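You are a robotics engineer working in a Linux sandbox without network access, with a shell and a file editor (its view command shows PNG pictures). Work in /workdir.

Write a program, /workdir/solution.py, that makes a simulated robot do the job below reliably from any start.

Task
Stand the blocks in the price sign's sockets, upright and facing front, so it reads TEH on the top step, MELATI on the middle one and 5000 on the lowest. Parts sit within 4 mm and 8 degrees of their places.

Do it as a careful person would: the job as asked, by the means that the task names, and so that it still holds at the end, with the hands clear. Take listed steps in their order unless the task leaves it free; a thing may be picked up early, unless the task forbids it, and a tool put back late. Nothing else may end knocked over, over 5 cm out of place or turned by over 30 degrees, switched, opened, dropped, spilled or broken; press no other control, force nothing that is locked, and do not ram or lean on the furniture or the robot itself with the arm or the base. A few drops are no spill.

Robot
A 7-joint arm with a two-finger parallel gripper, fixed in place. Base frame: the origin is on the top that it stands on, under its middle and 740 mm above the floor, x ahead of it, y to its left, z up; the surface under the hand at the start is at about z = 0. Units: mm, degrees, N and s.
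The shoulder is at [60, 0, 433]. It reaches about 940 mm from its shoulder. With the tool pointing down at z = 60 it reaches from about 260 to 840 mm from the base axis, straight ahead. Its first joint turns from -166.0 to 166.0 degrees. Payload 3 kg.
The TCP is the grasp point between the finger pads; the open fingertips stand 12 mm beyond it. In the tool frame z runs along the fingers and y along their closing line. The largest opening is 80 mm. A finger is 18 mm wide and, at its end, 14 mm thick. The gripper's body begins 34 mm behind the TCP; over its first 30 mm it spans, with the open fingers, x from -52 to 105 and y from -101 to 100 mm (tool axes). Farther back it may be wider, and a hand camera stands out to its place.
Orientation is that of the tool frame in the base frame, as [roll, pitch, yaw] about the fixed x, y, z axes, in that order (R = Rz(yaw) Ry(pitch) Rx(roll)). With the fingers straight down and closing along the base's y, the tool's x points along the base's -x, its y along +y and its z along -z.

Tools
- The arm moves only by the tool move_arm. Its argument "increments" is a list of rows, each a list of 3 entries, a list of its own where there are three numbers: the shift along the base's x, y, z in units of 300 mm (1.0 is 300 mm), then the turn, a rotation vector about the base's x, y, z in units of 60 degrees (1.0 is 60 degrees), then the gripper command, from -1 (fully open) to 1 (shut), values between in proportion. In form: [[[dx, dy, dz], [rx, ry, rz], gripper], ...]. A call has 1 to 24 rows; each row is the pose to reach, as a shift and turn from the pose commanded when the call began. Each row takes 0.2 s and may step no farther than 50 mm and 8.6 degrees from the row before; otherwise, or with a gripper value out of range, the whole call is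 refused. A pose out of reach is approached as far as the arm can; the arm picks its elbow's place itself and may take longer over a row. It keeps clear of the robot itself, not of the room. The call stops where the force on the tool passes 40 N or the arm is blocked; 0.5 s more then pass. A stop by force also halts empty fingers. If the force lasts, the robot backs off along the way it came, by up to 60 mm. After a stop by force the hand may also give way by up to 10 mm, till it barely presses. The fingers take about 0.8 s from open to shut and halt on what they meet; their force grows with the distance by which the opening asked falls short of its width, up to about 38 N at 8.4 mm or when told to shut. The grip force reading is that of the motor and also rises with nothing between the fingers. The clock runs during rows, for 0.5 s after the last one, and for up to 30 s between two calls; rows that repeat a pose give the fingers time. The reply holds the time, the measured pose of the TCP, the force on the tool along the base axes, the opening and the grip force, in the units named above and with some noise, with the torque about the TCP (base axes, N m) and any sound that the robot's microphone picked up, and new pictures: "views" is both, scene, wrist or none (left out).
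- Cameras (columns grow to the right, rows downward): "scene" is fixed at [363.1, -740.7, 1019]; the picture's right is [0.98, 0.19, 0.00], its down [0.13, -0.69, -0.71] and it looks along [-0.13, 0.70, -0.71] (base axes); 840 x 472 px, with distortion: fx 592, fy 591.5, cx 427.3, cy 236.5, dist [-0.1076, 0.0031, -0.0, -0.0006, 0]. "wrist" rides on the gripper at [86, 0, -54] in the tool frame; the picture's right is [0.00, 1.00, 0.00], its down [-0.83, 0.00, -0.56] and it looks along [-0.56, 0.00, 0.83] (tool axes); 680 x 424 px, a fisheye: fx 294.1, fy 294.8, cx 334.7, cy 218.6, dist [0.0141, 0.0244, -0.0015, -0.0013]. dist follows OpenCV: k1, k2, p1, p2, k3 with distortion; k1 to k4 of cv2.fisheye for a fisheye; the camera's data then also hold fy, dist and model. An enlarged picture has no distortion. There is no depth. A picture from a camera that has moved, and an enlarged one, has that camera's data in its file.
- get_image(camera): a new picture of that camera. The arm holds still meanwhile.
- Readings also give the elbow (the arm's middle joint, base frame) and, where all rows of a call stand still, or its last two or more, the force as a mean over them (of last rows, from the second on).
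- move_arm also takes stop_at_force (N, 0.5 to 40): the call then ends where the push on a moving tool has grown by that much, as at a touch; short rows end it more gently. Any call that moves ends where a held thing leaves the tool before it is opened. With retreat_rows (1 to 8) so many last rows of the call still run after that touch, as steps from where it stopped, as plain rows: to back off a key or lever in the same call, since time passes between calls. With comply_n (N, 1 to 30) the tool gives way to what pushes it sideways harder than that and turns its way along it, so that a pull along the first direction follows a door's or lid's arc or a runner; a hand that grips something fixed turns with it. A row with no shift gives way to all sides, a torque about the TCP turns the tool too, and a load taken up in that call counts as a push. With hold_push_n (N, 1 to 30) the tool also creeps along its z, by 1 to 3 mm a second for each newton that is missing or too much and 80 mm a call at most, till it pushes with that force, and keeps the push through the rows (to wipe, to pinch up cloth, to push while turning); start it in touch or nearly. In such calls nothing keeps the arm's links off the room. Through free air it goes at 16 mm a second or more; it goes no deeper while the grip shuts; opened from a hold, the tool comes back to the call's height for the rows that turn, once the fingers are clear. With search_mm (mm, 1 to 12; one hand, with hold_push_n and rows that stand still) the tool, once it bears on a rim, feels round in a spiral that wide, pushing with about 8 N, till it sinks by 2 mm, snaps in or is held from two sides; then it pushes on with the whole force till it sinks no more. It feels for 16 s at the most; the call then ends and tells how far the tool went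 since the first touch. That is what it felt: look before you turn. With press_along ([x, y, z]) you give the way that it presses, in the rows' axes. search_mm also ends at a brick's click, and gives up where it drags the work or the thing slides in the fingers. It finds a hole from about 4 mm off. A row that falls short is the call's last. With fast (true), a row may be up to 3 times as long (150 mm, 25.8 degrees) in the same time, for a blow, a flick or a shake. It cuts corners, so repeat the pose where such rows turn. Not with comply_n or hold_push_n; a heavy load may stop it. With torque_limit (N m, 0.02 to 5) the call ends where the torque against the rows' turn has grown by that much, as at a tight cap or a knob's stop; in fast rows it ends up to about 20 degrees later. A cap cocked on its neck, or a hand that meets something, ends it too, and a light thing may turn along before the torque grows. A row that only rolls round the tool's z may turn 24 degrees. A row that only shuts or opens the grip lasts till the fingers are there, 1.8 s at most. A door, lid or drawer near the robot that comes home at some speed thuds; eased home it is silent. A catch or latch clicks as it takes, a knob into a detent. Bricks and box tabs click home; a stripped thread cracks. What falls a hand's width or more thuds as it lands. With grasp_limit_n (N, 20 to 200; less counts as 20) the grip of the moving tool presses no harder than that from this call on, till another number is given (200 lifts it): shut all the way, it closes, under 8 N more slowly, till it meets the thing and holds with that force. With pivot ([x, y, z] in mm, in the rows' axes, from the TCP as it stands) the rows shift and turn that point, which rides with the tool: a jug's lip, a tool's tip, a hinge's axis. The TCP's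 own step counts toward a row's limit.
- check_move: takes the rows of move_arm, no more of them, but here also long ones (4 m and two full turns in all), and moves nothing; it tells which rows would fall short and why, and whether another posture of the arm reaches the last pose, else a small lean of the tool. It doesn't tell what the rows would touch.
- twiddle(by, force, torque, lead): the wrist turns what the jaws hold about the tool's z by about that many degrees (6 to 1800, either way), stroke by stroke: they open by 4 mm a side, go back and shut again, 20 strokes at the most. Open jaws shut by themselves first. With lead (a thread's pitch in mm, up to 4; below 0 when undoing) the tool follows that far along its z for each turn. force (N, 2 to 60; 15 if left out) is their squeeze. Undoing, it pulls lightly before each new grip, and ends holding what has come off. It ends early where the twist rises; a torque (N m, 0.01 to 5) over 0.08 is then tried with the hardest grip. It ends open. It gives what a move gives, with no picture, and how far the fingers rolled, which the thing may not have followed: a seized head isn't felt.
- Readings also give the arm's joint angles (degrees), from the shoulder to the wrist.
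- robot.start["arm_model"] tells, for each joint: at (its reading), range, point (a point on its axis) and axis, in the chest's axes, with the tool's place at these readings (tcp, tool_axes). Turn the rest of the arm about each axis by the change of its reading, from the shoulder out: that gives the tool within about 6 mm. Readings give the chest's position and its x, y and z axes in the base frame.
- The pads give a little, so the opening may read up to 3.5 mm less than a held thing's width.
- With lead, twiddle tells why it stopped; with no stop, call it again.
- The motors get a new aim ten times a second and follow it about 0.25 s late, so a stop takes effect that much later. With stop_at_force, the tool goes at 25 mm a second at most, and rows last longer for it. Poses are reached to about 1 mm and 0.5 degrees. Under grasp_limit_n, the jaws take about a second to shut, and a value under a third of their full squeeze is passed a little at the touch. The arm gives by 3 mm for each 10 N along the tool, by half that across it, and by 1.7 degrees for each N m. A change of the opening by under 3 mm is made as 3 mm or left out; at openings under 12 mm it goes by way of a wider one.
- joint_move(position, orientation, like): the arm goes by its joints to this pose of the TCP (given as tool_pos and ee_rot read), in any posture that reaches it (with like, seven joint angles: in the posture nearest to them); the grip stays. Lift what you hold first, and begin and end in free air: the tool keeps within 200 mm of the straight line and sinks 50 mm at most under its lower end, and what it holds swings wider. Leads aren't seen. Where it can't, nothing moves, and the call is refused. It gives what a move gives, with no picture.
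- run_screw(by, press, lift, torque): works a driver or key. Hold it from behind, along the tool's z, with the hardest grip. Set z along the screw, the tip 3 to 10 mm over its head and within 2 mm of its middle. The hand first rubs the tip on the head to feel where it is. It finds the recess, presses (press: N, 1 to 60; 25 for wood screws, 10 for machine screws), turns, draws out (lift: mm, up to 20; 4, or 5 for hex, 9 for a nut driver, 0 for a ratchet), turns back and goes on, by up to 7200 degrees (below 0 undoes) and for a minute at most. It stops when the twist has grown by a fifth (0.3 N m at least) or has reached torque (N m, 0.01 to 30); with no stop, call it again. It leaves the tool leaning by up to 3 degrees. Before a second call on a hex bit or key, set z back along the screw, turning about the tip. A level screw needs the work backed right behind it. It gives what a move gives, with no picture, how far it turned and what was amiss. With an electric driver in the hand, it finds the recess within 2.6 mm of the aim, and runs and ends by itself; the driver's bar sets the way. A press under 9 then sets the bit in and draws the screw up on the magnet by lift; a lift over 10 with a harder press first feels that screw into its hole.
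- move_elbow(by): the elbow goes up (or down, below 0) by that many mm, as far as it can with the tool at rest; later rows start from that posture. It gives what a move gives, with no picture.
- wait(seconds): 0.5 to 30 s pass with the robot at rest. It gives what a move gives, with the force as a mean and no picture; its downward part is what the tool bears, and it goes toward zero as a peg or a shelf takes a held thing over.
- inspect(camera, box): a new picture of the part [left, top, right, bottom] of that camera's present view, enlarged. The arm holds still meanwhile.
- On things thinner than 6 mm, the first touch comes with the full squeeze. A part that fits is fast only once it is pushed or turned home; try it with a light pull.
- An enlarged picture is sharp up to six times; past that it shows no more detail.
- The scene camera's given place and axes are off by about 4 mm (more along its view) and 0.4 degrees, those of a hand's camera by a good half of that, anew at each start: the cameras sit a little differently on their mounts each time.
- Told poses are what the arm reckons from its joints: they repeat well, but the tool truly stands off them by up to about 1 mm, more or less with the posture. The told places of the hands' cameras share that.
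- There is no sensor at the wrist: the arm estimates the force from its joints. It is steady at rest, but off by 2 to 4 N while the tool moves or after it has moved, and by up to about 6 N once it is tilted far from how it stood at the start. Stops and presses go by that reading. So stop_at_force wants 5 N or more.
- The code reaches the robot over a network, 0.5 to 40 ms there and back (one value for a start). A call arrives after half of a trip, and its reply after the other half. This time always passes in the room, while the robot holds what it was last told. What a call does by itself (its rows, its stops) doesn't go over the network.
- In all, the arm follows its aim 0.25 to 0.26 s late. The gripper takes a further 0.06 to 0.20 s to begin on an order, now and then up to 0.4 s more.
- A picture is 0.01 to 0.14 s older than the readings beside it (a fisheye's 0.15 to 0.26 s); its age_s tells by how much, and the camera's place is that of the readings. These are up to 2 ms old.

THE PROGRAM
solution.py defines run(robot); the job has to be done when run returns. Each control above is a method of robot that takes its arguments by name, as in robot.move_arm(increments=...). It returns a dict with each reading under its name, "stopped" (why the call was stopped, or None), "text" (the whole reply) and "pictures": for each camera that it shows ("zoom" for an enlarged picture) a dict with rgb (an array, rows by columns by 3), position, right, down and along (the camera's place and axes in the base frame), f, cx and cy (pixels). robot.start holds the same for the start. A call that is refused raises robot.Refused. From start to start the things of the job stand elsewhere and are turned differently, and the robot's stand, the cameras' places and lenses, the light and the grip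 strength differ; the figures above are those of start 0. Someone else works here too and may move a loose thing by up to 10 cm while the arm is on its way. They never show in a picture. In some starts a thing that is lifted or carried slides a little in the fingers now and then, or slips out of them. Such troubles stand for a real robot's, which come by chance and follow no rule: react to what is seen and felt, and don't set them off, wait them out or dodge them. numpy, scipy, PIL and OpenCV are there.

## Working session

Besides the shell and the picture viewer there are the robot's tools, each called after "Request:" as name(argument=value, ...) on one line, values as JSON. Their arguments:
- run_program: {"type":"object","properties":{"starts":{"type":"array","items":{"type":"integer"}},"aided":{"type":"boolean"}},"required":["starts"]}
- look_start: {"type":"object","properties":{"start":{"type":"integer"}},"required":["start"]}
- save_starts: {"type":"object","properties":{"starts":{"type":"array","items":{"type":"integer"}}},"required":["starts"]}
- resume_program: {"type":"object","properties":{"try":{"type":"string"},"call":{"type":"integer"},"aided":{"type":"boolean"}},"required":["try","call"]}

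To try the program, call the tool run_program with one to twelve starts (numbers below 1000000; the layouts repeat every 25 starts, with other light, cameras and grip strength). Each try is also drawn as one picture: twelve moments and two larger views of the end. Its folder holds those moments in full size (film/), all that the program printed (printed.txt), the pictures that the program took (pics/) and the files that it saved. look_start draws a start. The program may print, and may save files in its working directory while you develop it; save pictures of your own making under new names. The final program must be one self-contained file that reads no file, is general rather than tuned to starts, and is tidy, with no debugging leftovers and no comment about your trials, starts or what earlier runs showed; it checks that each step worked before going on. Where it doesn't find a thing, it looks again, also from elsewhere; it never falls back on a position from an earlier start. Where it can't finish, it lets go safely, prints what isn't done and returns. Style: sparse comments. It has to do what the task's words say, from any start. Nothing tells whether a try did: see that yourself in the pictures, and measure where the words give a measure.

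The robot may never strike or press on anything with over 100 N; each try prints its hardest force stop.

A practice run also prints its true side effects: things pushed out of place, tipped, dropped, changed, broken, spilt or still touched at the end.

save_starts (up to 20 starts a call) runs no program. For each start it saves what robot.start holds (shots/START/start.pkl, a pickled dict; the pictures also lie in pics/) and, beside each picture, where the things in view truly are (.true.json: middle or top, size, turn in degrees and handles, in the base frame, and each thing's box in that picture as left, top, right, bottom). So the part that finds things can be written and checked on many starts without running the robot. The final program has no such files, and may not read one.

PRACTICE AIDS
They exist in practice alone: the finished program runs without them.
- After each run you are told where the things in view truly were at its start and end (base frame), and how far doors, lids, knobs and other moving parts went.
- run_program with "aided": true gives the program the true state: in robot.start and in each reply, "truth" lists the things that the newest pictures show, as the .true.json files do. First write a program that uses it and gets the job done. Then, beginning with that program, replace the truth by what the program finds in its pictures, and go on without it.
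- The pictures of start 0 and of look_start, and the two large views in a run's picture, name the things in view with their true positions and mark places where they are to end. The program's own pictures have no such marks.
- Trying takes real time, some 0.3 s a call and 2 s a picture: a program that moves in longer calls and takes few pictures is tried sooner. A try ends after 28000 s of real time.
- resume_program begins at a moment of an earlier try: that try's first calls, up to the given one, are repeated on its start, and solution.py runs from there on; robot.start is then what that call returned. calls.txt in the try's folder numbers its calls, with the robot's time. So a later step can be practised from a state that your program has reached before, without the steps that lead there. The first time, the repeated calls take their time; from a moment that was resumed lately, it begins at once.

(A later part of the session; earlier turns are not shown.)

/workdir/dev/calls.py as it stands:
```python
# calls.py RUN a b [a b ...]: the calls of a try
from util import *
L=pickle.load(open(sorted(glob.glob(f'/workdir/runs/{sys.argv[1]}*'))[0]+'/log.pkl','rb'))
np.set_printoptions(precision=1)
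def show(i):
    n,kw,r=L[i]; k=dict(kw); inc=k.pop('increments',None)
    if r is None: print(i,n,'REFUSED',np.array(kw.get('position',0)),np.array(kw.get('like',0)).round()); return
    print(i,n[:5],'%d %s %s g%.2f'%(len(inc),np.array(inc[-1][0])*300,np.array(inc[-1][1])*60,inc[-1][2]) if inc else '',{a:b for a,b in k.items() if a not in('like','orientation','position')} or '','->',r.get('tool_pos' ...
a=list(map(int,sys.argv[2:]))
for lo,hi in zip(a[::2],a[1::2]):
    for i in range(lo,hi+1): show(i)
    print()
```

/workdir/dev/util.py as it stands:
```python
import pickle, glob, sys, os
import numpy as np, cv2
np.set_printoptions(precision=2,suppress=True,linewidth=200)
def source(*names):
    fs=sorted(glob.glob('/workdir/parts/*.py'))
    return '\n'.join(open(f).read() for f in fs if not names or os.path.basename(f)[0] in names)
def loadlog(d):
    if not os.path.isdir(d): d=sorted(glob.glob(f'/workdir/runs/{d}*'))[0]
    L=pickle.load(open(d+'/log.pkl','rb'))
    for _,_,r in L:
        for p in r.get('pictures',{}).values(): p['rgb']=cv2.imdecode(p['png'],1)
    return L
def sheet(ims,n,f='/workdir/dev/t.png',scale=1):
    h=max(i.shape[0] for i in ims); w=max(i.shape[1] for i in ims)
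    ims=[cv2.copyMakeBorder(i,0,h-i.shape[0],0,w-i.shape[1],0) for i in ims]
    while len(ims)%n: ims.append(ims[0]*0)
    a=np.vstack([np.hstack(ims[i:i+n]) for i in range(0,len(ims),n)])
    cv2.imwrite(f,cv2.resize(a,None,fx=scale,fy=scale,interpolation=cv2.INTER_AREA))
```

```bash
cd /workdir; cat parts/d*.py parts/e*.py
```

```text
# ---------------------------------------------------------------- the things on the table

CELL = 5.0
GRID = np.stack(np.meshgrid(np.arange(-600, 1200, CELL), np.arange(-1000, 1100, CELL), [0.0]), -1)[:, :, 0]
STANCES = np.array([np.eye(3), rot(0, 90), rot(1, 90)])
MOUNT_DOUBT = np.array([2.5, 2.5, 2.5, 0.25, 0.25, 0.25])
SURE_OF_BLOCK, SURE_OF_STAND = 0.55, 0.35  # least evidence across any axis


def plan_view(views, materials, z):
    """Of the pictures that show each cell of the level z, the share with one of these materials there."""
    seen = sum(view.shows(GRID + z * UP) for view in views)
    hits = sum(view.shows(GRID + z * UP, np.any([view.mask(name) for name in materials], 0)) for view in views)
    return hits / np.maximum(seen, 1)


def patches(cells):
    """The three largest connected parts of these cells, thin gaps and spurs aside."""
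    cells = cv2.morphologyEx(cells.astype(np.uint8), cv2.MORPH_CLOSE, disc(3))
    _, labels, stats, _ = cv2.connectedComponentsWithStats(cv2.morphologyEx(cells, cv2.MORPH_OPEN, disc(4)))
    return [labels == 1 + i for i in np.argsort(-stats[1:, cv2.CC_STAT_AREA])[:3]]


def shrunk(cells, by):
    return cv2.erode(cells.astype(np.uint8), disc(by / CELL)) > 0


def footprint(cells):
    """Frame, with x along the long side, and half sizes of the least rectangle round these cells."""
    centre, size, yaw = cv2.minAreaRect(GRID[cells][:, :2].astype(np.float32))
    return frame(rot(2, yaw + 90 * (size[1] > size[0])), [*centre, 0]), np.sort(size)[::-1] / 2


def tray_boxes(T):
    x, y = TRAY
    return ([box([-x, -y, 0], [x, y, TRAY_FLOOR], T)]
            + [box([-x, side * y, 0], [x, side * (y - 4), TRAY_RIM], T) for side in (-1, 1)]
            + [box([side * x, -y, 0], [side * (x - 4), y, TRAY_RIM], T) for side in (-1, 1)]
            + [box([8 - x, rail - 4, 0], [x - 8, rail + 4, 12], T) for rail in (-54.5, -30.5, 30.5, 54.5)])


def settle(views, shape, guesses, material):
    """The best fit of a large thing from these poses, each either way round."""
    fits = [fit(views, shape, T @ frame(rot(2, turn)), material, [], [25, 25, 0, 0, 0, 10], (14, 9, 6, 4, 3))
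            for T in guesses for turn in (0, 180)]
    return max(fits, key=lambda pose: evidence(views, shape, pose, material, [], 4).mean())


def calibrate(views, stand):
    """Fits the stand and the camera's seat on the hand together, from several seats, and keeps the best."""
    results = []
    for reseat in [views[0].reseat, *frame(p=2 * CORNERS)]:
        for view in views:
            view.pose = view.told @ reseat
        T = fit(views, STAND_SHAPE, stand, "stand", [], [20, 20, 0, 0, 0, 10], (8, 6))
        T = fit(views, STAND_SHAPE, T, "stand", [], [20, 20, 0, 0, 0, 10], (5, 4, 3, 2, 2, 2), MOUNT_DOUBT)
        results.append((evidence(views, STAND_SHAPE, T, "stand", [], 1).mean(), T, views[0].reseat))
    _, T, reseat = max(results, key=lambda result: result[0])
    for view in views:
        view.pose = view.told @ reseat
    return T


def gap_to(T, boxes):
    """Least gap between a block at T and these boxes."""
    others, halves = stack(boxes)
    return box_gap(others, halves, np.broadcast_to(T, others.shape), np.broadcast_to(BLOCK, halves.shape)).min()


class Block:
    def __init__(self, pose, material):
        self.pose, self.material = pose, material
        self.glyph, self.match = None, 0.76
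        self.backed = False  # its blank back has been seen: the pose is right, but maybe upside down

    def fronts(self):
        """The poses that it may have as long as its glyph isn't known, upside down ones aside."""
        return [self.pose] if self.backed else [self.pose, self.pose @ FLIPS[2]]

    def read(self, view, others):
        readings = [(*read_front(view, T, self.material, others), T) for T in self.pose @ FLIPS]
        match, glyph, T = max(readings, key=lambda reading: reading[0])
        if match > self.match:
            self.match, self.glyph, self.pose = match, glyph, T
        elif match == 0 and not self.glyph:
            self.pose, self.backed = T @ FLIPS[2], True


class Scene:
    """What lies where on the table, from pictures of the whole of it."""

    def __init__(self, views, stand_guesses):
        tops = patches(plan_view(views, ["table", "stand", "teal", "blue"], 0) > 0.5)
        if not tops:
            raise Trouble("the table isn't in sight")
        self.table = cv2.convexHull(GRID[tops[0]][:, :2].astype(np.float32))[:, 0]
        self.on_table = self.inside(GRID) > 0
        T, half = footprint(tops[0])
        far = -np.sign(inv(T)[1, 3])
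        wall = box([-1500, far * half[1], 0], [1500, far * 1500, 1500], T)
        self.room, self.clutter, self.trays, self.blocks = [PLATE, POLE, TABLE, wall], [], [], []
        self.bare = shrunk(plan_view(views, ["table"], 0) > 0.5, 30) & shrunk(tops[0], 105)
        self.stand = self.find(views, STAND_SHAPE, "stand", stand_guesses)
        if self.stand is None:
            raise Trouble("the stand isn't in sight")

    def patches_of(self, views, material):
        return patches((plan_view(views, [material], 10) >= 0.5) & self.on_table)

    def find(self, views, shape, material, guesses=()):
        """Pose of a large thing that stands on the table, or None."""
        random, guesses = np.random.default_rng(0), list(guesses)
        for cells in self.patches_of(views, material):
            places = np.median(GRID[cells], axis=0) + random.normal(size=(900, 3)) * [22, 22, 0]
            poses = frame(rot(2, random.uniform(0, 360, 900)), places)
            guesses.append(anneal(lambda T, width: evidence(views, shape, T, material, [], width).mean(-1),
                                  poses, np.array([12, 12, 0, 0, 0, 6]), 14))
        return settle(views, shape, guesses, material) if guesses else None

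    def find_trays_and_clutter(self, views):
        views = [view for view in views if view.lens is not None]
        self.trays = [T for name in ("teal", "blue") for T in [self.find(views, TRAY_SHAPE, name)] if T is not None]
        for cells in self.patches_of(views, "cloth")[:1]:
            T, half = footprint(cells)
            self.clutter = [box([*-half, 0], [*half, 70], T), box([*-0.75 * half, 70], [*0.75 * half, 140], T)]

    def inside(self, points):
        """How far these points lie within the table's outline."""
        normals = unit(np.roll(self.table, -1, 0) - self.table)[:, ::-1] * [-1, 1]
        return functools.reduce(np.minimum, ((points[..., :2] - p) @ n for p, n in zip(self.table, normals)))

    def solids(self, without=None):
        return stand_boxes(self.stand) + [(block.pose, BLOCK) for block in self.blocks if block is not without]

    def obstacles(self, without=None):
        return self.room + self.clutter + [part for T in self.trays for part in tray_boxes(T)] + self.solids(without)

    def blinds(self, without=None):
        """What hides a block's edges, or would be taken for them."""
        return self.solids(without) + [box([*-TRAY, 0], [*TRAY, TRAY_RIM], T) for T in self.trays]

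    def ground(self, points):
        """Height of what would bear a block at these points."""
        height = np.zeros(points.shape[:-1])
        for T, half in [tray_boxes(T)[0] for T in self.trays] + stand_boxes(self.stand) + [PLATE]:
            over = (np.abs((points - T[:3, 3]) @ T[:3, :2]) < half[:2]).all(-1)
            height[over] = round(T[2, 3] + half[2])
        return height

    def on_stand(self, block):
        return self.ground(block.pose[None, :3, 3])[0] in STEP_TOPS

    def socket_of(self, block):
        """The socket in which this block stands as the sign needs it, or None."""
        for k, (glyph, _, _) in enumerate(SOCKETS):
            off = difference(block.pose, seat(self.stand, k))
            if block.glyph == glyph and np.hypot(*off[:2]) < 5 and abs(off[2]) < 3 and np.linalg.norm(off[3:]) < 7:
                return k
        return None

    def check_stand(self, view, others, whole):
        """Checks that the stand is still there; a picture of the whole of it also corrects its pose."""
        model = "stand", others + [(block.pose, BLOCK) for block in self.blocks]
        guesses = [self.stand]
        if whole:
            guesses.append(fit([view], CLOSE_STAND, self.stand, *model, [8, 8, 0, 0, 0, 4], (14, 10, 7, 5, 4)))
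        T = max((fit([view], CLOSE_STAND, guess, *model, [3, 3, 0, 0, 0, 1.5]) for guess in guesses),
                key=lambda pose: evidence([view], CLOSE_STAND, pose, *model, 1.2).mean())
        if evidence([view], CLOSE_STAND, T, *model, 2)[:2].min() < (0.58 if whole else 0.3):
            raise Trouble("the stand is no longer where it was")
        if whole:
            for block in self.blocks:
                if self.on_stand(block):
                    block.pose = T @ inv(self.stand) @ block.pose
            self.stand = T

    def strays(self, view):
        """Patches in a block's colour that no known block explains, widest first: pixel and material."""
        table = view.mask("table")
        bright = view.shade > (np.median(view.shade[table]) - 0.25 if table.any() else 0)
        free = ~view.cover([(block.pose, BLOCK) for block in self.blocks] + [POLE, TRUNK], 2.5)
        found = []
        for material, mask in (("white", view.mask("white") & bright), ("yellow", view.mask("yellow"))):
            depth = cv2.distanceTransform(np.pad(mask & free, 1).astype(np.uint8), cv2.DIST_L2, 5)[1:-1, 1:-1]
            pixels = np.argwhere((depth >= 2) & (depth == cv2.dilate(depth, disc(4))))[:, ::-1]
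            span = np.linalg.norm(view.at_height(pixels, 30) - view.eye, axis=1)
            widths = 2 * depth[pixels[:, 1], pixels[:, 0]] * span / view.f[0]
            keep = (widths > 9) & (widths < 60) & (self.inside(view.at_height(pixels, 0)) > 25)
            found += [(width, pixel, material) for width, pixel in zip(widths[keep], pixels[keep])]
        return [stray[1:] for stray in sorted(found, key=lambda stray: -stray[0])]

    def at_rest(self, T, eye):
        """The pose near T, on the line of sight, in which a block lies level or stands in a socket."""
        axis = np.abs(T[2, :3]).argmax()
        lean = np.cross(T[:3, axis] * np.sign(T[2, axis]), UP)
        ground = self.ground(T[None, :3, 3])[0]
        rise = ground + BLOCK[axis] - T[2, 3]
        if axis == 2 and ground in STEP_TOPS and rise > SOCKET_DEPTH / 3:
            rise -= SOCKET_DEPTH
        sight = eye - T[:3, 3]
        return nudged(T, np.r_[sight * rise / sight[2], np.degrees(lean)])

    def refit(self, block, views, shape=BLOCK_SHAPE):
        """Fits a block to these pictures, and tells whether it is there."""
        model = block.material, self.blinds(block)

        def score(T, width=0.9):
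            return evidence(views, shape, T, *model, width).mean(-1)

        def fit_from(guess):
            free = fit(views, shape, guess, *model, [4] * 6)
            fits = [free]
            for start in (free, guess):
                level = self.at_rest(start, views[0].eye)
                if distance(level, start) < 25 and np.linalg.norm(difference(level, start)[3:]) < 14:
                    upward = np.abs(level[2, :3]).round()
                    fits.append(fit(views, shape, level, *model, np.r_[4 - 4 * upward, 4 * upward]))
            return max(fits, key=lambda T: score(T) - 0.08 * (T is free))

        best = fit_from(block.pose)
        if score(best) < 0.85:  # it may lean, with a corner in a socket or on a rail
            steps = np.random.default_rng(0).normal(size=(600, 6)) * [3, 3, 3, 10, 10, 10]
            other = fit_from(anneal(score, best @ nudged(np.eye(4), steps), np.array([1.5, 1.5, 1.5, 4, 4, 4]), 2.5))
            if score(other) > max(score(best) + 0.1, 0.85):
                best = other
        there = evidence(views, shape, best, *model, 1.4).min() > SURE_OF_BLOCK
        if there:
            block.pose = best
        return there

    def search(self, views, pixel, material):
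        """The likeliest pose for a block that shows at this pixel of the first picture."""
        random, count, view = np.random.default_rng(len(self.blocks)), 1500, views[0]
        tilts = Rotation.from_rotvec(random.normal(size=(count, 3)) * (random.random((count, 1)) < 0.25) * 0.4)
        R = tilts.as_matrix() @ rot(2, random.uniform(0, 180, count)) @ STANCES[random.integers(3, size=count)]
        half_height = np.abs(R[:, 2]) @ BLOCK
        ground = self.ground(view.at_height(pixel, random.uniform(0, 130, count))) + random.choice([0, 0, 0, 8], count)
        places = view.at_height(pixel, ground + half_height * random.uniform(0.8, 2, count))
        places = np.c_[places[:, :2] + random.normal(size=(count, 2)) * 5, ground + half_height]
        others = [part for part in self.solids() if point_gap(places, *part).min() < 40]

        def score(T, width):
            corners = apply(T, CORNERS * (BLOCK - 2))
            clearance = (corners[..., 2] - self.ground(corners)).min(-1)
            astray = np.linalg.norm(np.cross(T[:, :3, 3] - view.eye, view.rays(pixel)), axis=-1) > 30
            unlikely = 0.005 * np.clip(np.abs(clearance - 6) - 5, 0, 20) + astray
            return evidence(views, BLOCK_SHAPE, T, material, others, width).mean(-1) - unlikely

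        return anneal(score, frame(R, places), np.array([3, 3, 3, 6, 6, 6]), 5)

    def add_blocks(self, view, earlier):
        """Finds the blocks that this picture shows and that aren't read yet."""
        unread = [block for block in self.blocks
                  if not block.glyph and view.shows(apply(block.pose, CORNERS * BLOCK)).all()]
        doubtful = [block for block in unread if not block.backed]
        self.blocks = [block for block in self.blocks if block not in doubtful]
        for k, (glyph, _, _) in enumerate(SOCKETS):
            T, material = seat(self.stand, k), material_of(glyph)
            top = apply(T, BLOCK * [[0, 0, 1]])
            if view.shows(top, view.mask(material))[0]:
                self.admit(Block(T, material), [view] + sharpest(earlier, top))
        tried = []
        while len(tried) < 16:
            strays = [(pixel, material) for pixel, material in self.strays(view)
                      if all(angle_between(view.rays(pixel), ray) > 2 for ray in tried)]
            if not strays:
                break
            pixel, material = strays[0]
            tried.append(view.rays(pixel))
            views = [view] + sharpest(earlier, view.at_height(pixel[None], 40))
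            self.admit(Block(self.search(views, pixel, material), material), views)
        for block in unread:
            (self.refit if block.backed else self.admit)(block, [view] + sharpest(earlier, block.pose[None, :3, 3]))

    def admit(self, block, views):
        sunk_stand = stand_boxes(shifted(self.stand, -SOCKET_DEPTH * UP))
        others = [(other.pose, BLOCK) for other in self.blocks] + sunk_stand + [TABLE]
        if gap_to(block.pose, others) > -7 and self.refit(block, views) and gap_to(block.pose, others) > -3.5:
            self.blocks.append(block)


def sharpest(views, point):
    """The three pictures that show this point best."""
    showing = [view for view in views if view.shows(point)[0]]
    return sorted(showing, key=lambda view: np.linalg.norm(point - view.eye) / view.f[0])[:3]


# ---------------------------------------------------------------- moving, gripping and looking

LEVEL = 155.0  # the hand travels above this, clear of anything that may stand or be put on the table
EVERYTHING = box([-2000, -2000, 0], [2000, 2000, LEVEL - 15])
TOUCH = 9.0


def closing_axis(in_hand):
    return np.abs(in_hand[1, :3]).argmax()


def squared(in_hand):
    """The pose that a block takes between shut jaws."""
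    face = in_hand[:3, closing_axis(in_hand)]
    turn = np.degrees(np.cross(face * np.sign(face[1]), [0, 1, 0]))
    return nudged(in_hand, np.r_[0, -in_hand[1, 3], 0, turn])


class Arm:
    def __init__(self, robot):
        self.robot, self.state = robot, robot.start
        self.aim, self.opening, self.trail = self.pose, OPEN, []
        self.held = self.in_hand = self.as_picked = self.perch = None
        picture = robot.start["pictures"]["wrist"]
        self.camera, self.reseat = inv(self.pose) @ told_pose(picture), np.eye(4)
        self.tint = table_tint(picture, self.boxes()[4])

    @property
    def pose(self):
        return frame(Rotation.from_euler("xyz", self.state["ee_rot"], degrees=True).as_matrix(), self.state["tool_pos"])

    @property
    def joints(self):
        return np.array(self.state["joint angles"])

    def space(self, obstacles):
        return Space(obstacles, self.state["grip_width"], self.in_hand if self.held else None)

    def boxes(self):
        """Fingers, palm and what they hold."""
        parts = hand_boxes(self.state["grip_width"])[:5] + ([(self.in_hand, BLOCK)] if self.held else [])
        return [(self.pose @ T, half) for T, half in parts]

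    def grips(self, in_hand):
        return abs(self.state["grip_width"] + 0.5 - 2 * BLOCK[closing_axis(in_hand)]) < 3.5

    def took(self, reply, aim):
        """Takes in the reply to a move, and tells whether the hand got where it should."""
        self.state = reply
        arrived = not reply["stopped"] and (np.abs(difference(self.pose, aim)) < 7).all()
        self.aim = aim if arrived else self.pose
        if self.held and not self.grips(self.in_hand):
            self.held = None
            raise Trouble("the block has slipped out of the fingers")
        return arrived

    def rows(self, change, shares, **options):
        increments = [[(change[:3] * share / 300).tolist(), (change[3:] * share / 60).tolist(), 1 - self.opening / 40]
                      for share in shares]
        return self.took(self.robot.move_arm(increments=increments, **options), nudged(self.aim, change))

    def line(self, T, step=25.0, **options):
        change = difference(T, self.aim)
        count = int(min(max(np.linalg.norm(change[:3]) / step, np.linalg.norm(change[3:]) / 6) + 1, 24))
        return self.rows(change, np.arange(1, count + 1) / count, **options)

    def glide(self, T):
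        """Goes straight through free air."""
        if not self.line(T):
            raise Trouble("the hand was held back")
        if distance(self.pose, T) > 2:
            self.aim = self.pose

    def feel_for_hole(self):
        self.rows(np.zeros(6), [0, 0], hold_push_n=8, search_mm=4, press_along=[0, 0, -1])
        self.aim = self.pose

    def grip(self, opening):
        if opening != self.opening:
            self.opening, self.held = opening, None
            self.rows(np.zeros(6), [0])

    def hop(self, q, splits=3):
        T, halfway = forward(q)[0], (self.joints + q) / 2
        try:
            reply = self.robot.joint_move(position=T[:3, 3].tolist(), like=q.tolist(), orientation=Rotation.from_matrix(
                T[:3, :3]).as_euler("xyz", degrees=True).tolist())
        except self.robot.Refused:
            if not splits:
                raise Trouble("the arm refuses the way") from None
            self.hop(halfway, splits - 1)
            return self.hop(q, splits - 1)
        if not self.took(reply, T):
            raise Trouble("the arm was stopped on its way")

    def travel(self, q, room):
        space = self.space(room + [EVERYTHING])
        way = space.route(self.joints, q, 18, self.trail[-15:]) or space.route(self.joints, q, 8, self.trail[-60:])
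        if way is None:
            raise Trouble("there is no clear way")
        self.trail += way
        for posture in way:
            self.hop(posture)

    def descend(self, T, force=TOUCH, step=25.0):
        """Feels its way down to T, and remembers the way back."""
        if self.perch is None:
            self.perch = self.aim
        return self.line(T, step, stop_at_force=force)

    def rise(self, way=UP):
        """Goes back up to the level of travel."""
        if self.perch is not None:
            self.glide(shifted(self.aim, way * max(self.perch[2, 3] - self.aim[2, 3], 0) / way[2]))
            self.perch = None

    def look(self, between_fingers=False):
        self.rows(np.zeros(6), [0], views="wrist")
        masked = self.boxes()[4:5] if between_fingers else self.boxes()
        return View(self.state["pictures"]["wrist"], self.reseat, self.tint, masked)

    def zoom(self, view, points):
        """An enlarged part of the view just taken, round these points."""
        pixels, size = view.project(points), np.array(view.rgb.shape[1::-1])
        half = np.clip(np.ptp(pixels, axis=0) / 2 + 10, 60, size / 2)
        middle = np.clip((pixels.min(0) + pixels.max(0)) / 2, half, size - half)
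        reply = self.robot.inspect(camera="wrist", box=np.r_[middle - half, middle + half].astype(int).tolist())
        return View(reply["pictures"]["zoom"], self.reseat, self.tint, self.boxes())

    def track_held(self, view, others):
        """Measures how the held block lies in the fingers; tells whether that is about as it was."""
        before = self.in_hand
        self.in_hand = inv(self.pose) @ find_held(view, self.pose @ self.as_picked, self.pose @ before,
                                                  closing_axis(before), self.held.material, others)
        return (np.abs(difference(self.in_hand, before)) < 3).all()


def find_held(view, picked, last_seen, axis, material, others):
    """Pose of a block between the jaws, where it may slide and turn; a change has to show clearly."""
    closing = np.eye(3)[axis]
    slide, turn = np.r_[1 - closing, 0, 0, 0], np.r_[0, 0, 0, closing]

    def score(T, width=0.6):
        swing = angle_between(T[..., :3, axis - 1], picked[:3, axis - 1])
        return (evidence([view], CLOSE_BLOCK, T, material, others, width).mean(-1)
                - 0.006 * distance(T, picked) - 0.003 * swing)

    best = max((fit([view], CLOSE_BLOCK, T, material, others, [1.5, 1.5, 1.5, 0, 0, 0], (3, 2, 1.5, 1.2))
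                for T in (picked, last_seen)), key=score)
    centred = shifted(picked, picked[:3, axis] * ((best - picked)[:3, 3] @ picked[:3, axis]))
    steps = np.random.default_rng(0).normal(size=(3000, 6)) * (7 * slide + 12 * turn)
    moved = anneal(score, centred @ nudged(np.eye(4), steps), 1.5 * slide + 3 * turn, 1.8)
    moved = fit([view], CLOSE_BLOCK, moved, material, others, 1.5 * slide + 3 * turn, (1.5, 1.2, 1.2))
    if score(moved) > max(score(best) + 0.12, 0.45):
        best = moved
    shifts = apply(best, CORNERS * BLOCK) - apply(picked, CORNERS * BLOCK)
    noise = np.array([1.8, 1.8, 3.8]) * (1 if np.allclose(last_seen, picked) else 0.5)
    return best if (np.abs(shifts) > noise).any() else picked
```

```bash
cd /workdir; cat parts/f*.py
```

```text
# ---------------------------------------------------------------- planning

def all_grasps():
    """Tool poses in a block's frame, with their closing axis, a number for their direction, and a cost."""
    offsets = [np.unique(np.r_[side, np.negative(side)])
               for side in ((0, 6, 12, 18), (0, 6.5, 9, 11), (0, 8, 15, 21, 24, 27))]
    pad = np.array(list(itertools.product(np.linspace(-8, 8, 9), [0], np.linspace(-11, 11, 12))))
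    grasps = []
    for number, (axis, side, angle) in enumerate(itertools.product(range(3), (1, -1), range(0, 360, 10))):
        y, z = side * np.eye(3)[axis], rot(axis, angle)[:, axis - 1]
        places = np.array(list(itertools.product(*[[0] if i == axis else offsets[i] for i in range(3)])))
        poses = frame(np.array([np.cross(y, z), y, z]).T, places)
        hold = (np.abs(apply(poses, pad)) <= BLOCK).all(-1).mean(-1)
        cost = (50 * (1 - hold) + 200 * np.maximum(0.6 - hold, 0)
                + 0.7 * np.abs(places @ np.cross(y, z)) + 0.1 * (places @ z) + 15 * (axis != 1))
        grasps += [(T, axis, number, c) for T, c, h in zip(poses, cost, hold) if h > 0.3]
    return [np.array(column) for column in zip(*grasps)]


GRASPS, GRASP_AXES, GRASP_DIRECTIONS, GRASP_COSTS = all_grasps()
PLAYS = {16.0: 0, 7.0: 25}  # how much wider than the block the jaws open, and its cost
RELEASE = 8.0
SHORT = 5.0  # where the palm has no room, a block is let go this much short of the socket's floor
RESTS = np.array([np.eye(3), rot(1, 90), rot(1, -90), rot(0, 90), rot(0, -90), rot(0, 180)])


def way_up(tool):
    """The steepest direction in which open jaws leave a block without touching it."""
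    return unit(UP - tool[..., :3, 1] * tool[..., 2:3, 1])


def perch_over(tool, in_hand, way):
    """The pose from which the hand comes down to this one, with itself and the block above LEVEL."""
    parts, halves = stack(hand_boxes(OPEN) + [(in_hand, BLOCK)])
    lowest = apply(tool @ parts, CORNERS * halves[:, None])[..., 2].min()
    return shifted(tool, way * max(LEVEL - lowest, 30) / way[2])


def slant_cost(tools):
    tilt = angle_between(tools[..., :3, 2], -UP)
    return np.where((tilt < 72) & (np.abs(tools[..., 2, 1]) < 0.65), 0.7 * tilt, np.inf)


def turns_needed(T, block):
    """How often a block at T has to be tipped over till it stands the right way up."""
    upward = T[2, 2] if block.glyph else abs(T[2, 2])
    return 0 if upward > 0.8 else 2 if upward < -0.8 else 1


class Planner:
    """Chooses grasps and places for one block in the scene as it is now."""

    def __init__(self, scene, block, joints, failures, thorough=False):
        self.scene, self.block, self.joints, self.failures = scene, block, joints, failures
        self.thorough = thorough  # tries every grasp, not only the best one from each direction
        self.obstacles = scene.obstacles(block)
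        self.known, self.out_of_reach = {}, {}

    def clearance_cost(self, tools, ways, axes, play, extra=()):
        gap = np.where(np.isfinite(slant_cost(tools)), Space.FAR, -1)
        for axis, height in itertools.product(np.unique(axes), (0, 12, 28, 50, 85)):
            chosen = (axes == axis) & (gap > 1.5)
            space = Space(self.obstacles + list(extra), 2 * BLOCK[axis] + play)
            gap[chosen] = np.minimum(gap[chosen], space.hand_gap(shifted(tools[chosen], height * ways[chosen])))
        cost = slant_cost(tools) + 8 * np.maximum(5.5 - gap, 0)
        for failure in self.failures:
            cost += 40 * ((distance(tools, failure) < 30) & (np.abs(tools - failure)[:, :3, :3].max((1, 2)) < 0.25))
        return np.where(gap > 1.5, cost, np.inf)

    def reach(self, tool, in_hand, way, near):
        """Cost and joint angles of the perch from which the arm gets down to this pose."""
        perch = perch_over(tool, in_hand, way)
        effort, q = Space(self.obstacles, 40).posture([perch, (perch + tool) / 2, tool], near)
        return 0.4 * effort, q

    def pick_costs(self, source, grasps, axes):
        tools = source @ grasps
        misses = sum((distance(tools, T) < 40) & (np.abs(tools[:, :3, 1] @ T[:3, 1]) > 0.9) for T in self.failures)
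        barred = np.where(misses >= 2, np.inf, 0)
        return [barred + penalty + self.clearance_cost(tools, way_up(tools), axes, play, [(source, BLOCK)])
                for play, penalty in PLAYS.items()]

    def place_costs(self, target, grasps, axes):
        ways, in_socket = np.tile(UP, (len(grasps), 1)), target[2, 3] > BLOCK[2] + 1
        return [6 * short + self.clearance_cost(shifted(target @ grasps, short * UP), ways, axes, RELEASE)
                for short in (0, SHORT * in_socket)]

    def cached(self, costs, pose, chosen=()):
        """The costs of all grasps at this pose, as far as they are known once the chosen ones are worked out."""
        known = self.known.setdefault((costs, pose.tobytes()), np.full((2, len(GRASPS)), np.nan, np.float32))
        new = [i for i in chosen if np.isnan(known[0, i])]
        known[:, new] = costs(pose, GRASPS[new], GRASP_AXES[new])
        return known

    def grasps(self, source, target, barred):
        """Yields cost, number and play of the grasps that have room at both places, roughly the best first."""
        rough = GRASP_COSTS + slant_cost(source @ GRASPS) + slant_cost(target @ GRASPS)
        rough[barred | np.isinf(self.cached(self.pick_costs, source)).all(0)] = np.inf
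        order = np.argsort(rough)[:np.isfinite(rough).sum()]
        done = set()
        for chunk in np.array_split(order, len(order) // 400 + 1):
            placing = self.cached(self.place_costs, target, chunk).min(0)
            chunk = chunk[np.isfinite(placing[chunk])]
            picking = self.cached(self.pick_costs, source, chunk)
            for cost, i in sorted(zip((GRASP_COSTS + placing + picking.min(0))[chunk], chunk)):
                if np.isfinite(cost) and (self.thorough or GRASP_DIRECTIONS[i] not in done):
                    done.add(GRASP_DIRECTIONS[i])
                    yield cost, i, list(PLAYS)[picking[:, i].argmin()]

    def carries(self, source, target):
        """Yields cost, grasp, play and perch for the grasps that take the block from source to target."""
        here, there = (self.out_of_reach.setdefault(T.tobytes(), np.zeros(len(GRASPS), bool)) for T in (source, target))
        for cost, i, play in self.grasps(source, target, self.thorough & (here | there)):
            if not here[i] and not there[i]:
                G = GRASPS[i]
                pick, q = self.reach(source @ G, inv(G), way_up(source @ G), self.joints)
                place = 0 if q is None else self.reach(target @ G, inv(G), UP, q)[0]
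                here[i], there[i] = np.isinf([pick, place])
                if np.isfinite(pick + place):
                    yield cost + pick + place, G, play, q

    def carry(self, source, target, choices=8):
        return min(itertools.islice(self.carries(source, target), choices), key=lambda plan: plan[0], default=None)

    def is_tight(self, target):
        """Whether a block can't be put here by its front and back, so that its neighbours have to wait."""
        by_faces = np.nonzero((GRASP_AXES == 1) & (slant_cost(target @ GRASPS) < 25))[0]
        costs = (GRASP_COSTS + self.cached(self.place_costs, target, by_faces).min(0))[by_faces]
        return all(self.reach(target @ G, inv(G), UP, self.joints)[1] is None
                   for G in GRASPS[by_faces[np.argsort(costs)[:np.isfinite(costs).sum()]]])

    def spots(self):
        """A few bare places on the table with room for the hand round them."""
        cells = GRID[::4, ::4][self.scene.bare[::4, ::4]]
        room = point_gap(cells[:, None] + 10 * UP, *stack([part for part in self.obstacles if part is not TABLE])).min(1)
        cost = (0.3 * np.abs(np.linalg.norm((cells - SHOULDER)[:, :2], axis=1) - 480) + 0.6 * np.maximum(170 - room, 0)
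                + 0.1 * np.linalg.norm(cells - self.scene.stand[:3, 3], axis=1) + 0.5 * np.maximum(60 - cells[:, 0], 0))
        cost[room < 55] = np.inf
        spots = []
        while len(spots) < 3 and np.isfinite(cost).any():
            spots.append(cells[cost.argmin()])
            cost[np.linalg.norm(cells - spots[-1], axis=1) < 130] = np.inf
        return spots

    def rests(self, source, turns):
        """Poses on the table that leave this many tips to do, the least turned from source first."""
        poses = []
        for spot in self.spots():
            swing = rot(2, heading(spot - SHOULDER) - heading(source[:3, 3] - SHOULDER)) @ source[:3, :3]
            here = [frame(rot(2, yaw) @ R, spot + UP * (np.abs(R[2]) @ BLOCK)) for R in RESTS for yaw in range(0, 360, 45)]
            poses += sorted((T for T in here if turns_needed(T, self.block) == turns),
                            key=lambda T: -(T[:3, :3] * swing).sum())
        return poses

    def leads_on(self, rest, seats):
        """Whether the block can be stood up from this rest, and then taken to one of these seats, if any."""
        turns = turns_needed(rest, self.block)
        if turns:
            return any(self.carry(rest, T, 1) and self.leads_on(T, seats) for T in self.rests(rest, turns - 1)[:8])
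        return not seats or any(self.carry(rest, T, 1) for T in seats)

    def by_way_of_table(self, seats):
        """The carry to a place on the table from which the block gets farther, and that place."""
        source = self.block.pose
        for turns in range(turns_needed(source, self.block) + 1):
            for rest in self.rests(source, turns):
                if self.carry(source, rest, 1) and self.leads_on(rest, seats):
                    return self.carry(source, rest), rest
        return None, None

    def put(self, in_hand, targets):
        """The first of these places that the block can go to as it is held, and the perch over it."""
        for target in targets:
            if np.isfinite(self.place_costs(target, inv(in_hand)[None], closing_axis(in_hand)[None])).any():
                q = self.reach(target @ inv(in_hand), in_hand, UP, self.joints)[1]
                if q is not None:
                    return target, q
        return None, None


def viewpoint(arm, scene, target, facings, eyes):
    """Joint angles for a picture of the target from about one of these directions, and away from these eyes."""
    yaw, tilt, lean, bearing, span = np.array(list(itertools.product(
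        range(0, 360, 15), range(-36, 40, 12), (-20, 0, 20), (-22, 0, 22), (240, 290, 350))), float).T
    R = pointing_down(yaw, tilt, lean)
    sight = (R @ arm.camera[:3, :3] @ rot(1, bearing) @ rot(0, 9))[:, :, 2]
    eye = target - sight * span[:, None]
    tools = frame(R, eye - R @ arm.camera[:3, 3])
    cost = (2 * np.min([angle_between(-sight, facing) for facing in facings], axis=0)
            + 0.3 * np.abs(tilt) + 0.6 * np.abs(lean) + 0.4 * np.abs(bearing) + 0.2 * np.abs(span - 270))
    cost += 80 * hidden(eye, target, [part for part in scene.solids() if point_gap(target, *part) > 3])
    for used in eyes:
        cost += 50 * (np.linalg.norm(eye - used, axis=1) < 90)
    order = np.argsort(cost)[:2500]
    space, best = arm.space(scene.room + [EVERYTHING]), (np.inf, None)
    for i in order[space.hand_gap(tools[order]) > 15]:
        if cost[i] + 30 > best[0]:
            break
        effort, q = space.posture([tools[i]], arm.joints)
        best = min(best, (cost[i] + 0.5 * effort, q), key=lambda option: option[0])
    return best[1]
```

```bash
cd /workdir; cat parts/g*.py
```

```text
# ---------------------------------------------------------------- the job

# Poses for pictures of the whole table: bearings, tilt, radius and height. Later ones serve when a thing isn't found.
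OVERVIEWS = [((60, 0, -60), 15, 370, 430), ((80, 30, -25, -80), 30, 380, 400), ((70, 15, -35, -85), 5, 350, 450)]
OVER_SOCKET = SOCKET_DEPTH + 12.0
SEATING_FORCE = 18.0
SOCKET_ATTEMPTS = 4  # before a block is set down and gripped anew
MOST_TROUBLES = 20


class Job:
    def __init__(self, robot):
        self.robot, self.arm = robot, Arm(robot)
        self.scene, self.views, self.stand_last_seen = None, [], []
        self.failures = []  # tool poses at which something went wrong
        self.tight, self.given_up = [], set()
        self.surveys_in_vain = 0
        self.attempts = 0  # to get rid of the held block
        self.rest = None  # where the held block is to be set down, if not in a socket

    # ------------------------------------------------------------ looking

    def survey(self):
        """Finds everything anew."""
        arm = self.arm
        arm.rise()
        if not arm.held:
            arm.grip(OPEN)
        room = self.scene.room if self.scene else [PLATE, POLE, TABLE]
        bearings, tilt, radius, height = OVERVIEWS[self.surveys_in_vain % len(OVERVIEWS)]
        self.views = []
        for bearing in bearings[::1 if arm.pose[1, 3] > 0 else -1]:
            T = frame(pointing_down(bearing, tilt), SHOULDER * [1, 1, 0] + rot(2, bearing) @ [radius, 0, height])
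            q = arm.space(room).posture([T], arm.joints)[1]
            if q is not None:
                arm.travel(q, room)
                self.views.append(arm.look())
        overviews = list(self.views)
        self.scene = scene = Scene(overviews, self.stand_last_seen)
        self.measure_stand()
        scene.find_trays_and_clutter(self.views)
        self.examine(apply(scene.stand, CORNERS * [130, 80, 65] + 65 * UP))
        self.find_blocks(overviews)
        self.read_blocks()
        scene.find_trays_and_clutter(self.views)
        self.find_tight_sockets()

    def look_at(self, target, facings):
        q = viewpoint(self.arm, self.scene, target, facings, [view.eye for view in self.views])
        if q is not None:
            self.arm.travel(q, self.scene.room)
            self.views.append(self.arm.look())
        return q is not None

    def measure_stand(self):
        """Looks at the stand from the side and the front; that also shows how the camera really sits on the hand."""
        scene = self.scene
        x, y, _, centre = scene.stand[:3].T
        for facings in ([x + 2 * UP, -x + 2 * UP], [-y + 1.1 * UP]):
            self.look_at(centre + 65 * UP, facings)
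        T = calibrate(self.views, settle(self.views, STAND_SHAPE, [scene.stand], "stand"))
        if any(evidence([view], STAND_SHAPE, T, "stand", [], 2)[:2].min() < SURE_OF_STAND for view in self.views[-2:]):
            raise Trouble("the pictures of the stand don't agree")
        scene.stand, self.stand_last_seen, self.arm.reseat = T, [T], self.views[0].reseat

    def examine(self, region):
        """Enlarges this region of the last picture, and further where a block's face is still too small to read."""
        scene, wide, zoomed = self.scene, self.views[-1], []
        while region is not None:
            view = self.arm.zoom(wide, region)
            scene.add_blocks(view, [earlier for earlier in self.views if earlier is not wide])
            for block in scene.blocks:
                block.read(view, scene.solids(block))
            self.views.append(view)
            spots = [T[:3, 3] for block in scene.blocks if not block.glyph for T in block.fronts()
                     if front_detail(wide, T, scene.solids(block)) > 0.25]
            spots = [spot for spot in spots if all(np.linalg.norm(spot - seen) > 20 for seen in zoomed)]
            zoomed += spots[:1]
            region = spots[0] + 35 * CORNERS if spots else None

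    def find_blocks(self, overviews):
        """Has a close look at each patch in a block's colour that is still unexplained."""
        scene, visited = self.scene, []
        while len(scene.blocks) + bool(self.arm.held) < len(SOCKETS) and len(visited) < 8:
            spots = [view.at_height(pixel, 35) for view in overviews for pixel, _ in scene.strays(view)]
            spots = [spot for spot in spots if sum(np.linalg.norm(spot - seen) < 45 for seen in visited) == 0]
            if not spots:
                return
            trays = [T for T in scene.trays if all(np.linalg.norm(T[:3, 3] + 35 * UP - seen) > 1 for seen in visited)
                     and any(point_gap(spot - 35 * UP, T, np.r_[TRAY, 1]) < 5 for spot in spots)]
            if trays:
                T = min(trays, key=lambda T: distance(T, self.arm.pose))
                side = -T[:3, 1] * np.sign(T[:3, 1] @ (T[:3, 3] - SHOULDER))
                facing, half = side + 1.3 * UP, [135, 85, 35]
            else:
                T, half = frame(p=spots[0] - 35 * UP), [80, 80, 50]
                facing = -scene.stand[:3, 1] + 2 * UP
            visited.append(T[:3, 3] + 35 * UP)
            if self.look_at(visited[-1], [facing]):
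                self.examine(apply(T, CORNERS * half + 35 * UP))

    def read_blocks(self):
        """Looks at each unread block from up to three sides, from the robot's first."""
        visited = []
        while True:
            options = []
            for block in self.scene.blocks:
                spot = block.pose[:3, 3]
                visits = sum(np.linalg.norm(spot - seen) < 15 for seen in visited)
                fronts = [-T[:3, 1] for T in block.fronts() if T[2, 1] < 0.35]
                fronts.sort(key=lambda front: front @ (spot - SHOULDER))
                if not block.glyph and fronts and visits < 3:
                    options.append((spot, fronts[visits % len(fronts)]))
            if not options:
                return
            spot, front = options[0]
            visited.append(spot)
            if self.look_at(spot, [front + 0.9 * UP]):
                self.examine(spot + 45 * CORNERS)

    # ------------------------------------------------------------ handling

    def pick(self, block, plan):
        arm, scene = self.arm, self.scene
        _, grasp, play, q = plan
        arm.grip(2 * BLOCK[closing_axis(inv(grasp))] + play)
        self.failures.append(block.pose @ grasp)
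        arm.travel(q, scene.room)
        if not scene.refit(block, [arm.look()], CLOSE_BLOCK):
            raise Trouble("a block is no longer where it was")
        tool = block.pose @ grasp
        if not arm.descend(tool) or distance(arm.pose, tool) > 3:
            raise Trouble("the hand met something on its way to a block")
        opening, in_hand = arm.opening, squared(inv(arm.pose) @ block.pose)
        arm.grip(0)
        if not arm.grips(in_hand):
            arm.grip(opening)
            raise Trouble("the fingers missed a block")
        self.failures.pop()
        arm.held, arm.in_hand, arm.as_picked, self.attempts = block, in_hand, in_hand, 0
        scene.blocks.remove(block)
        arm.rise(way_up(tool))

    def insert(self, socket):
        """Lowers the held block into the socket and lets go, unless it has slid in the fingers."""
        arm, scene = self.arm, self.scene

        def tool(height):
            return shifted(seat(scene.stand, socket) @ inv(arm.in_hand), height * UP)

        def height_left():
            return arm.pose[2, 3] - tool(0)[2, 3]

        for low in (False, True):  # the stand is measured best from above, the block against the stand
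            if low and not arm.descend(tool(OVER_SOCKET)):
                raise Trouble("the block met something on its way to the socket")
            view = arm.look(between_fingers=True)
            unmoved = arm.track_held(view, scene.solids()) if low or self.attempts <= 2 else True
            scene.check_stand(view, arm.boxes(), whole=not low)
            if not unmoved:
                return
        gaps = Space(scene.obstacles(), arm.state["grip_width"]).hand_gap(np.array([tool(0), tool(SHORT)]))
        short = gaps[0] < min(gaps[1] - 1, 3)
        arm.descend(tool(SOCKET_DEPTH + 5))
        arm.descend(tool(SHORT if short else -1.5), SEATING_FORCE, step=4)
        if (SHORT + 2 if short else 3.5) < height_left() < SOCKET_DEPTH + 4:
            arm.feel_for_hole()
        if height_left() > SHORT + 3:
            raise Trouble("the block doesn't go into its socket")
        self.let_go(seat(scene.stand, socket), press=height_left() > 2.5)

    def let_go(self, target, press=False):
        """Opens, rises, and checks that the block stays at the target."""
        arm, block = self.arm, self.arm.held
        arm.grip(2 * BLOCK[closing_axis(arm.in_hand)] + RELEASE)
        block.pose = target
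        self.scene.blocks.append(block)
        if press:
            self.press_home(target)
        arm.rise()
        view = arm.look()
        if self.scene.socket_of(block) is not None:  # feeling for the socket may have shifted the stand
            self.scene.check_stand(view, arm.boxes(), whole=True)
        if not self.scene.refit(block, [view], CLOSE_BLOCK):
            raise Trouble("a block didn't stay where it was put")

    def press_home(self, target):
        """Follows the block down with the shut fingertips, in case it has stuck on the way."""
        arm = self.arm
        tips = apply(frame(arm.aim[:3, :3]), CORNERS * [9, 0, 12])
        tip = tips[tips[:, 2] < tips[:, 2].min() + 1].mean(0)
        touching = frame(arm.aim[:3, :3], target[:3, 3] + BLOCK[2] * UP - tip)
        arm.glide(shifted(arm.aim, (touching[2, 3] + SHORT + 8 - arm.aim[2, 3]) * UP))
        arm.grip(0)
        arm.glide(shifted(touching, (SHORT + 8) * UP))
        arm.descend(shifted(touching, 1.5 * UP), step=1.5)

    def put(self):
        """Takes the held block to its socket if it can go there, or else to the table."""
        arm, scene, block = self.arm, self.scene, self.arm.held
        self.attempts += 1
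        planner = self.planner(block)
        sockets = self.sockets_for(block) if self.attempts <= SOCKET_ATTEMPTS else []
        seats = [seat(scene.stand, k) for k in sockets]
        rests = (T for turns in range(3) for T in planner.rests(arm.pose @ arm.in_hand, turns))
        target, q = planner.put(arm.in_hand, itertools.chain(seats if self.rest is None else [self.rest], rests))
        if target is None:
            raise Trouble("there is no place for the block as it is held")
        socket = next((k for k, T in zip(sockets, seats) if T is target), None)
        self.failures.append(target @ inv(arm.in_hand))
        arm.travel(q, scene.room)
        if socket is None:
            self.set_down(target)
        else:
            self.insert(socket)
        self.failures.pop()
        arm.rise()

    def set_down(self, target):
        """Sets the held block on the table, unless it has slid in the fingers; in the end, as it comes."""
        arm, insist = self.arm, self.attempts > SOCKET_ATTEMPTS + 1
        if not arm.track_held(arm.look(between_fingers=True), self.scene.solids()) and not insist:
            return
        tool = target @ inv(arm.in_hand)
        if arm.descend(shifted(tool, 3 * UP)):
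            arm.descend(shifted(tool, -6 * UP), force=6, step=2)
        if arm.pose[2, 3] > tool[2, 3] + (40 if insist else 7):
            raise Trouble("the block met something on its way to the table")
        self.let_go(target)
        self.views = [arm.look()]
        self.read_blocks()

    # ------------------------------------------------------------ choosing

    def planner(self, block, thorough=False):
        return Planner(self.scene, block, self.arm.joints, self.failures, thorough)

    def find_tight_sockets(self):
        planner = Planner(self.scene, None, self.arm.joints, [])
        planner.obstacles = self.scene.room + stand_boxes(self.scene.stand)
        self.tight = [k for k in self.unfilled() if planner.is_tight(seat(self.scene.stand, k))]

    def unfilled(self):
        filled = {self.scene.socket_of(block) for block in self.scene.blocks} if self.scene else set()
        return [k for k in range(len(SOCKETS)) if k not in filled]

    def due(self):
        """The empty sockets of the lowest unfinished step; the tight ones alone, if there are such."""
        sockets = [k for k in self.unfilled() if k not in self.given_up]
        sockets = [k for k in sockets if SOCKETS[k][1] == SOCKETS[sockets[0]][1]]
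        return [k for k in sockets if k in self.tight] or sockets

    def in_the_way(self, socket, without=None):
        T = seat(self.scene.stand, socket)
        return [block for block in self.scene.blocks if block is not without
                and min(gap_to(shifted(T, height * UP), [(block.pose, BLOCK)]) for height in (0, 50)) < 2.5]

    def sockets_for(self, block):
        return [k for k in self.due() if SOCKETS[k][0] == block.glyph and not self.in_the_way(k, block)]

    def fetch_for_socket(self, blocks, thorough):
        for k in self.due():
            plans = [(plan, block) for block in blocks if k in self.sockets_for(block)
                     for plan in [self.planner(block, thorough).carry(block.pose, seat(self.scene.stand, k))] if plan]
            if plans:
                plan, block = min(plans, key=lambda option: option[0][0])
                self.rest = None
                self.pick(block, plan)
                return True
        return False

    def fetch_for_table(self, blocks, thorough):
        for block in blocks:
            seats = [seat(self.scene.stand, k) for k in self.sockets_for(block)]
            plan, self.rest = self.planner(block, thorough).by_way_of_table(seats)
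            if plan:
                self.pick(block, plan)
                return True
        return False

    def fetch(self, spare_room=20):
        """Picks up the block that helps most; tells whether there was one."""
        scene = self.scene
        loose = [block for block in scene.blocks if scene.socket_of(block) is None]
        materials = [material_of(SOCKETS[k][0]) for k in self.due()]
        fallen = [block for block in loose if scene.on_stand(block)]
        needed = [block for block in loose if block not in fallen and self.sockets_for(block)]
        unread = [block for block in loose if block not in fallen and not block.glyph and block.material in materials]
        wanted = fallen + needed + unread
        spans = {block: min((distance(block.pose, other.pose) for other in wanted), default=0) for block in loose}
        near = sorted((block for block in loose if 0 < spans[block] < 120), key=spans.get)
        for blocks, thorough in itertools.product((fallen, needed + unread, near), (False, True)):
            if self.fetch_for_socket(blocks, thorough) or self.fetch_for_table(blocks, thorough):
                return True
        if not (wanted and scene.clutter and spare_room):
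            return False
        scene.clutter = [(T, half - spare_room) for T, half in scene.clutter]  # the cloth's boxes are generous
        return self.fetch(0)

    def work(self):
        """Goes on till a fresh survey shows nothing left that can be done."""
        stale, troubles = True, 0
        for _ in range(120):
            try:
                surveyed = stale
                if stale:
                    self.survey()
                    stale = False
                if self.arm.held:
                    self.put()
                elif self.due() and self.fetch():
                    self.surveys_in_vain = 0
                elif not self.due() and surveyed:
                    return
                else:
                    stale, self.failures = True, []
                    self.surveys_in_vain += surveyed
                    if self.surveys_in_vain >= len(OVERVIEWS):
                        self.given_up.update(self.due())
                        self.surveys_in_vain = 0
            except (Trouble, self.robot.Refused) as trouble:
                print(f"Looking again: {trouble}.")
                self.surveys_in_vain += stale
                stale, troubles = True, troubles + 1
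                if troubles > MOST_TROUBLES:
                    return

    def finish(self):
        """Sets down what is still held, lifts the hand clear and tells what isn't done."""
        arm = self.arm
        try:
            arm.rise()
            if arm.held:
                planner = self.planner(arm.held)
                target, q = planner.put(arm.in_hand, [T for turns in range(3) for T in planner.rests(arm.pose, turns)])
                if q is not None:
                    arm.travel(q, self.scene.room)
                arm.descend(shifted(arm.aim, -arm.aim[2, 3] * UP))
                arm.grip(arm.state["grip_width"] + RELEASE)
                arm.rise()
        except (Trouble, self.robot.Refused) as trouble:
            print(f"While clearing up: {trouble}.")
        missing = [f"{SOCKETS[k][0]} of {ROWS[SOCKETS[k][1]]}" for k in self.unfilled()]
        print("Not done: " + ", ".join(missing) + "." if missing else "The sign reads " + " ".join(ROWS[::-1]) + ".")


def run(robot):
    job = Job(robot)
    job.work()
    job.finish()
```

```bash
cd /workdir; cat dev/show.py; ls runs/031_start303/pics | tail -20; python3 dev/calls.py 031_start303 200 216
```

```text
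# show.py RUN n1 n2 ... : sheet of the pictures of these calls
from util import *
L=pickle.load(open(sorted(glob.glob(f'/workdir/runs/{sys.argv[1]}*'))[0]+'/log.pkl','rb')); ims=[]
for n in map(int,sys.argv[2:]):
    i=min((i for i in range(len(L)) if (L[i][2] or {}).get('pictures')),key=lambda i:abs(i-n))
    im=cv2.imdecode(list(L[i][2]['pictures'].values())[-1]['png'],1)[...,::-1].copy(); cv2.putText(im,str(i),(5,20),0,.6,(0,0,255),2); ims.append(im)
sheet(ims,min(len(ims),2) if len(ims)<5 else 3,scale=1 if len(ims)<5 else .8)
288_wrist.json
288_wrist.png
294_wrist.json
294_wrist.png
297_wrist.json
297_wrist.png
302_wrist.json
302_wrist.png
305_wrist.json
305_wrist.png
307_wrist.json
307_wrist.png
309_wrist.json
309_wrist.png
312_wrist.json
312_wrist.png
314_wrist.json
314_wrist.png
316_zoom.json
316_zoom.png
200 joint   -> [317.2, 321.1, 190.2] F [0.9, 1.1, 0.6] w 30.0 q [  50    9    0  149   15   30 -146] like [  51    9    0  149   15   30 -147]  
201 move_ 1 [0. 0. 0.] [0. 0. 0.] g1.00 {'views': 'wrist'} -> [317.4, 321.0, 190.1] F [0.9, 1.0, 0.7] w 30.0 q [  50    9    0  149   15   30 -146]   
202 joint   -> [318.6, 320.7, 190.3] F [0.2, -0.8, 0.9] w 30.0 q [  56    9   -5  150   14   26 -145] like [  54    9   -3  151   12   26 -144]  
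203 move_ 1 [0. 0. 0.] [0. 0. 0.] g1.00 {'views': 'wrist'} -> [318.6, 320.8, 190.2] F [0.4, -0.9, 0.9] w 30.0 q [  56    9   -5  150   14   26 -145]   
204 joint   -> [320.0, 320.8, 190.8] F [0.8, -1.0, 1.0] w 30.0 q [  55    9   -5  149   16   30 -147] like [  52    9   -2  149   15   30 -147]  
205 move_ 1 [0. 0. 0.] [0. 0. 0.] g1.00 {'views': 'wrist'} -> [320.0, 320.8, 190.7] F [1.3, -1.1, 1.0] w 30.0 q [  55    9   -5  149   16   30 -148]   
206 move_ 3 [ -0.6   0.1 -53. ] [-0.  0.  0.] g1.00 {'stop_at_force': 9.0} -> [319.5, 320.8, 137.3] F [0.8, -0.6, 1.0] w 30.0 q [  53   19   -1  147   21   22 -152]   
207 move_ 1 [0. 0. 0.] [0. 0. 0.] g1.00 {'views': 'wrist'} -> [319.5, 320.8, 137.4] F [0.9, -0.7, 1.0] w 30.0 q [  53   19   -1  147   21   22 -152]   
208 move_ 1 [-0.6 -0.5 -7.3] [0. 0. 0.] g1.00 {'stop_at_force': 9.0} -> [318.8, 320.5, 129.9] F [0.2, -2.3, 0.8] w 30.0 q [  52   20   -1  147   22   21 -153]   
209 move_ 5 [  0.    0.  -18.5] [-0. -0. -0.] g1.00 {'stop_at_force': 18.0} -> [319.2, 321.0, 113.7] F [-0.3, -2.5, 7.0] w 30.0 q [  51   23    0  146   22   20 -154]   
210 move_ 1 [0. 0. 0.] [0. 0. 0.] g0.05  -> [319.2, 320.9, 113.7] F [1.1, -2.0, 0.8] w 37.9 q [  51   23    0  146   22   19 -154]   
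211 move_ 4 [ 0.   0.  78.8] [0. 0. 0.] g0.05  -> [318.3, 319.9, 190.5] F [0.5, 0.5, 0.8] w 37.9 q [  53    9   -2  149   16   30 -147]   
212 move_ 1 [0. 0. 0.] [0. 0. 0.] g0.05 {'views': 'wrist'} -> [318.6, 320.1, 190.4] F [0.5, 0.5, 1.1] w 37.9 q [  52    9   -2  149   16   30 -147]   
213 move_ 1 [0. 0. 0.] [0. 0. 0.] g-1.00  -> [318.5, 320.1, 190.3] F [0.5, 0.5, 1.0] w 79.5 q [  53    9   -2  149   16   30 -147]   
214 joint   -> [244.8, 320.4, 430.0] F [1.6, 0.5, 0.4] w 79.5 q [ 58 -22   2 139   1  78   0] like [ 60 -22   0 139   0  77   0]  
215 move_ 1 [0. 0. 0.] [0. 0. 0.] g-1.00 {'views': 'wrist'} -> [244.7, 320.5, 429.9] F [1.5, 0.5, 0.4] w 79.5 q [ 58 -22   2 139   1  78   0]   
216 joint   -> [429.7, -0.9, 430.0] F [-0.2, 1.5, 0.9] w 79.5 q [  0 -22   0 139   0  78   0] like [  0 -22   0 139   0  77   0]  
```

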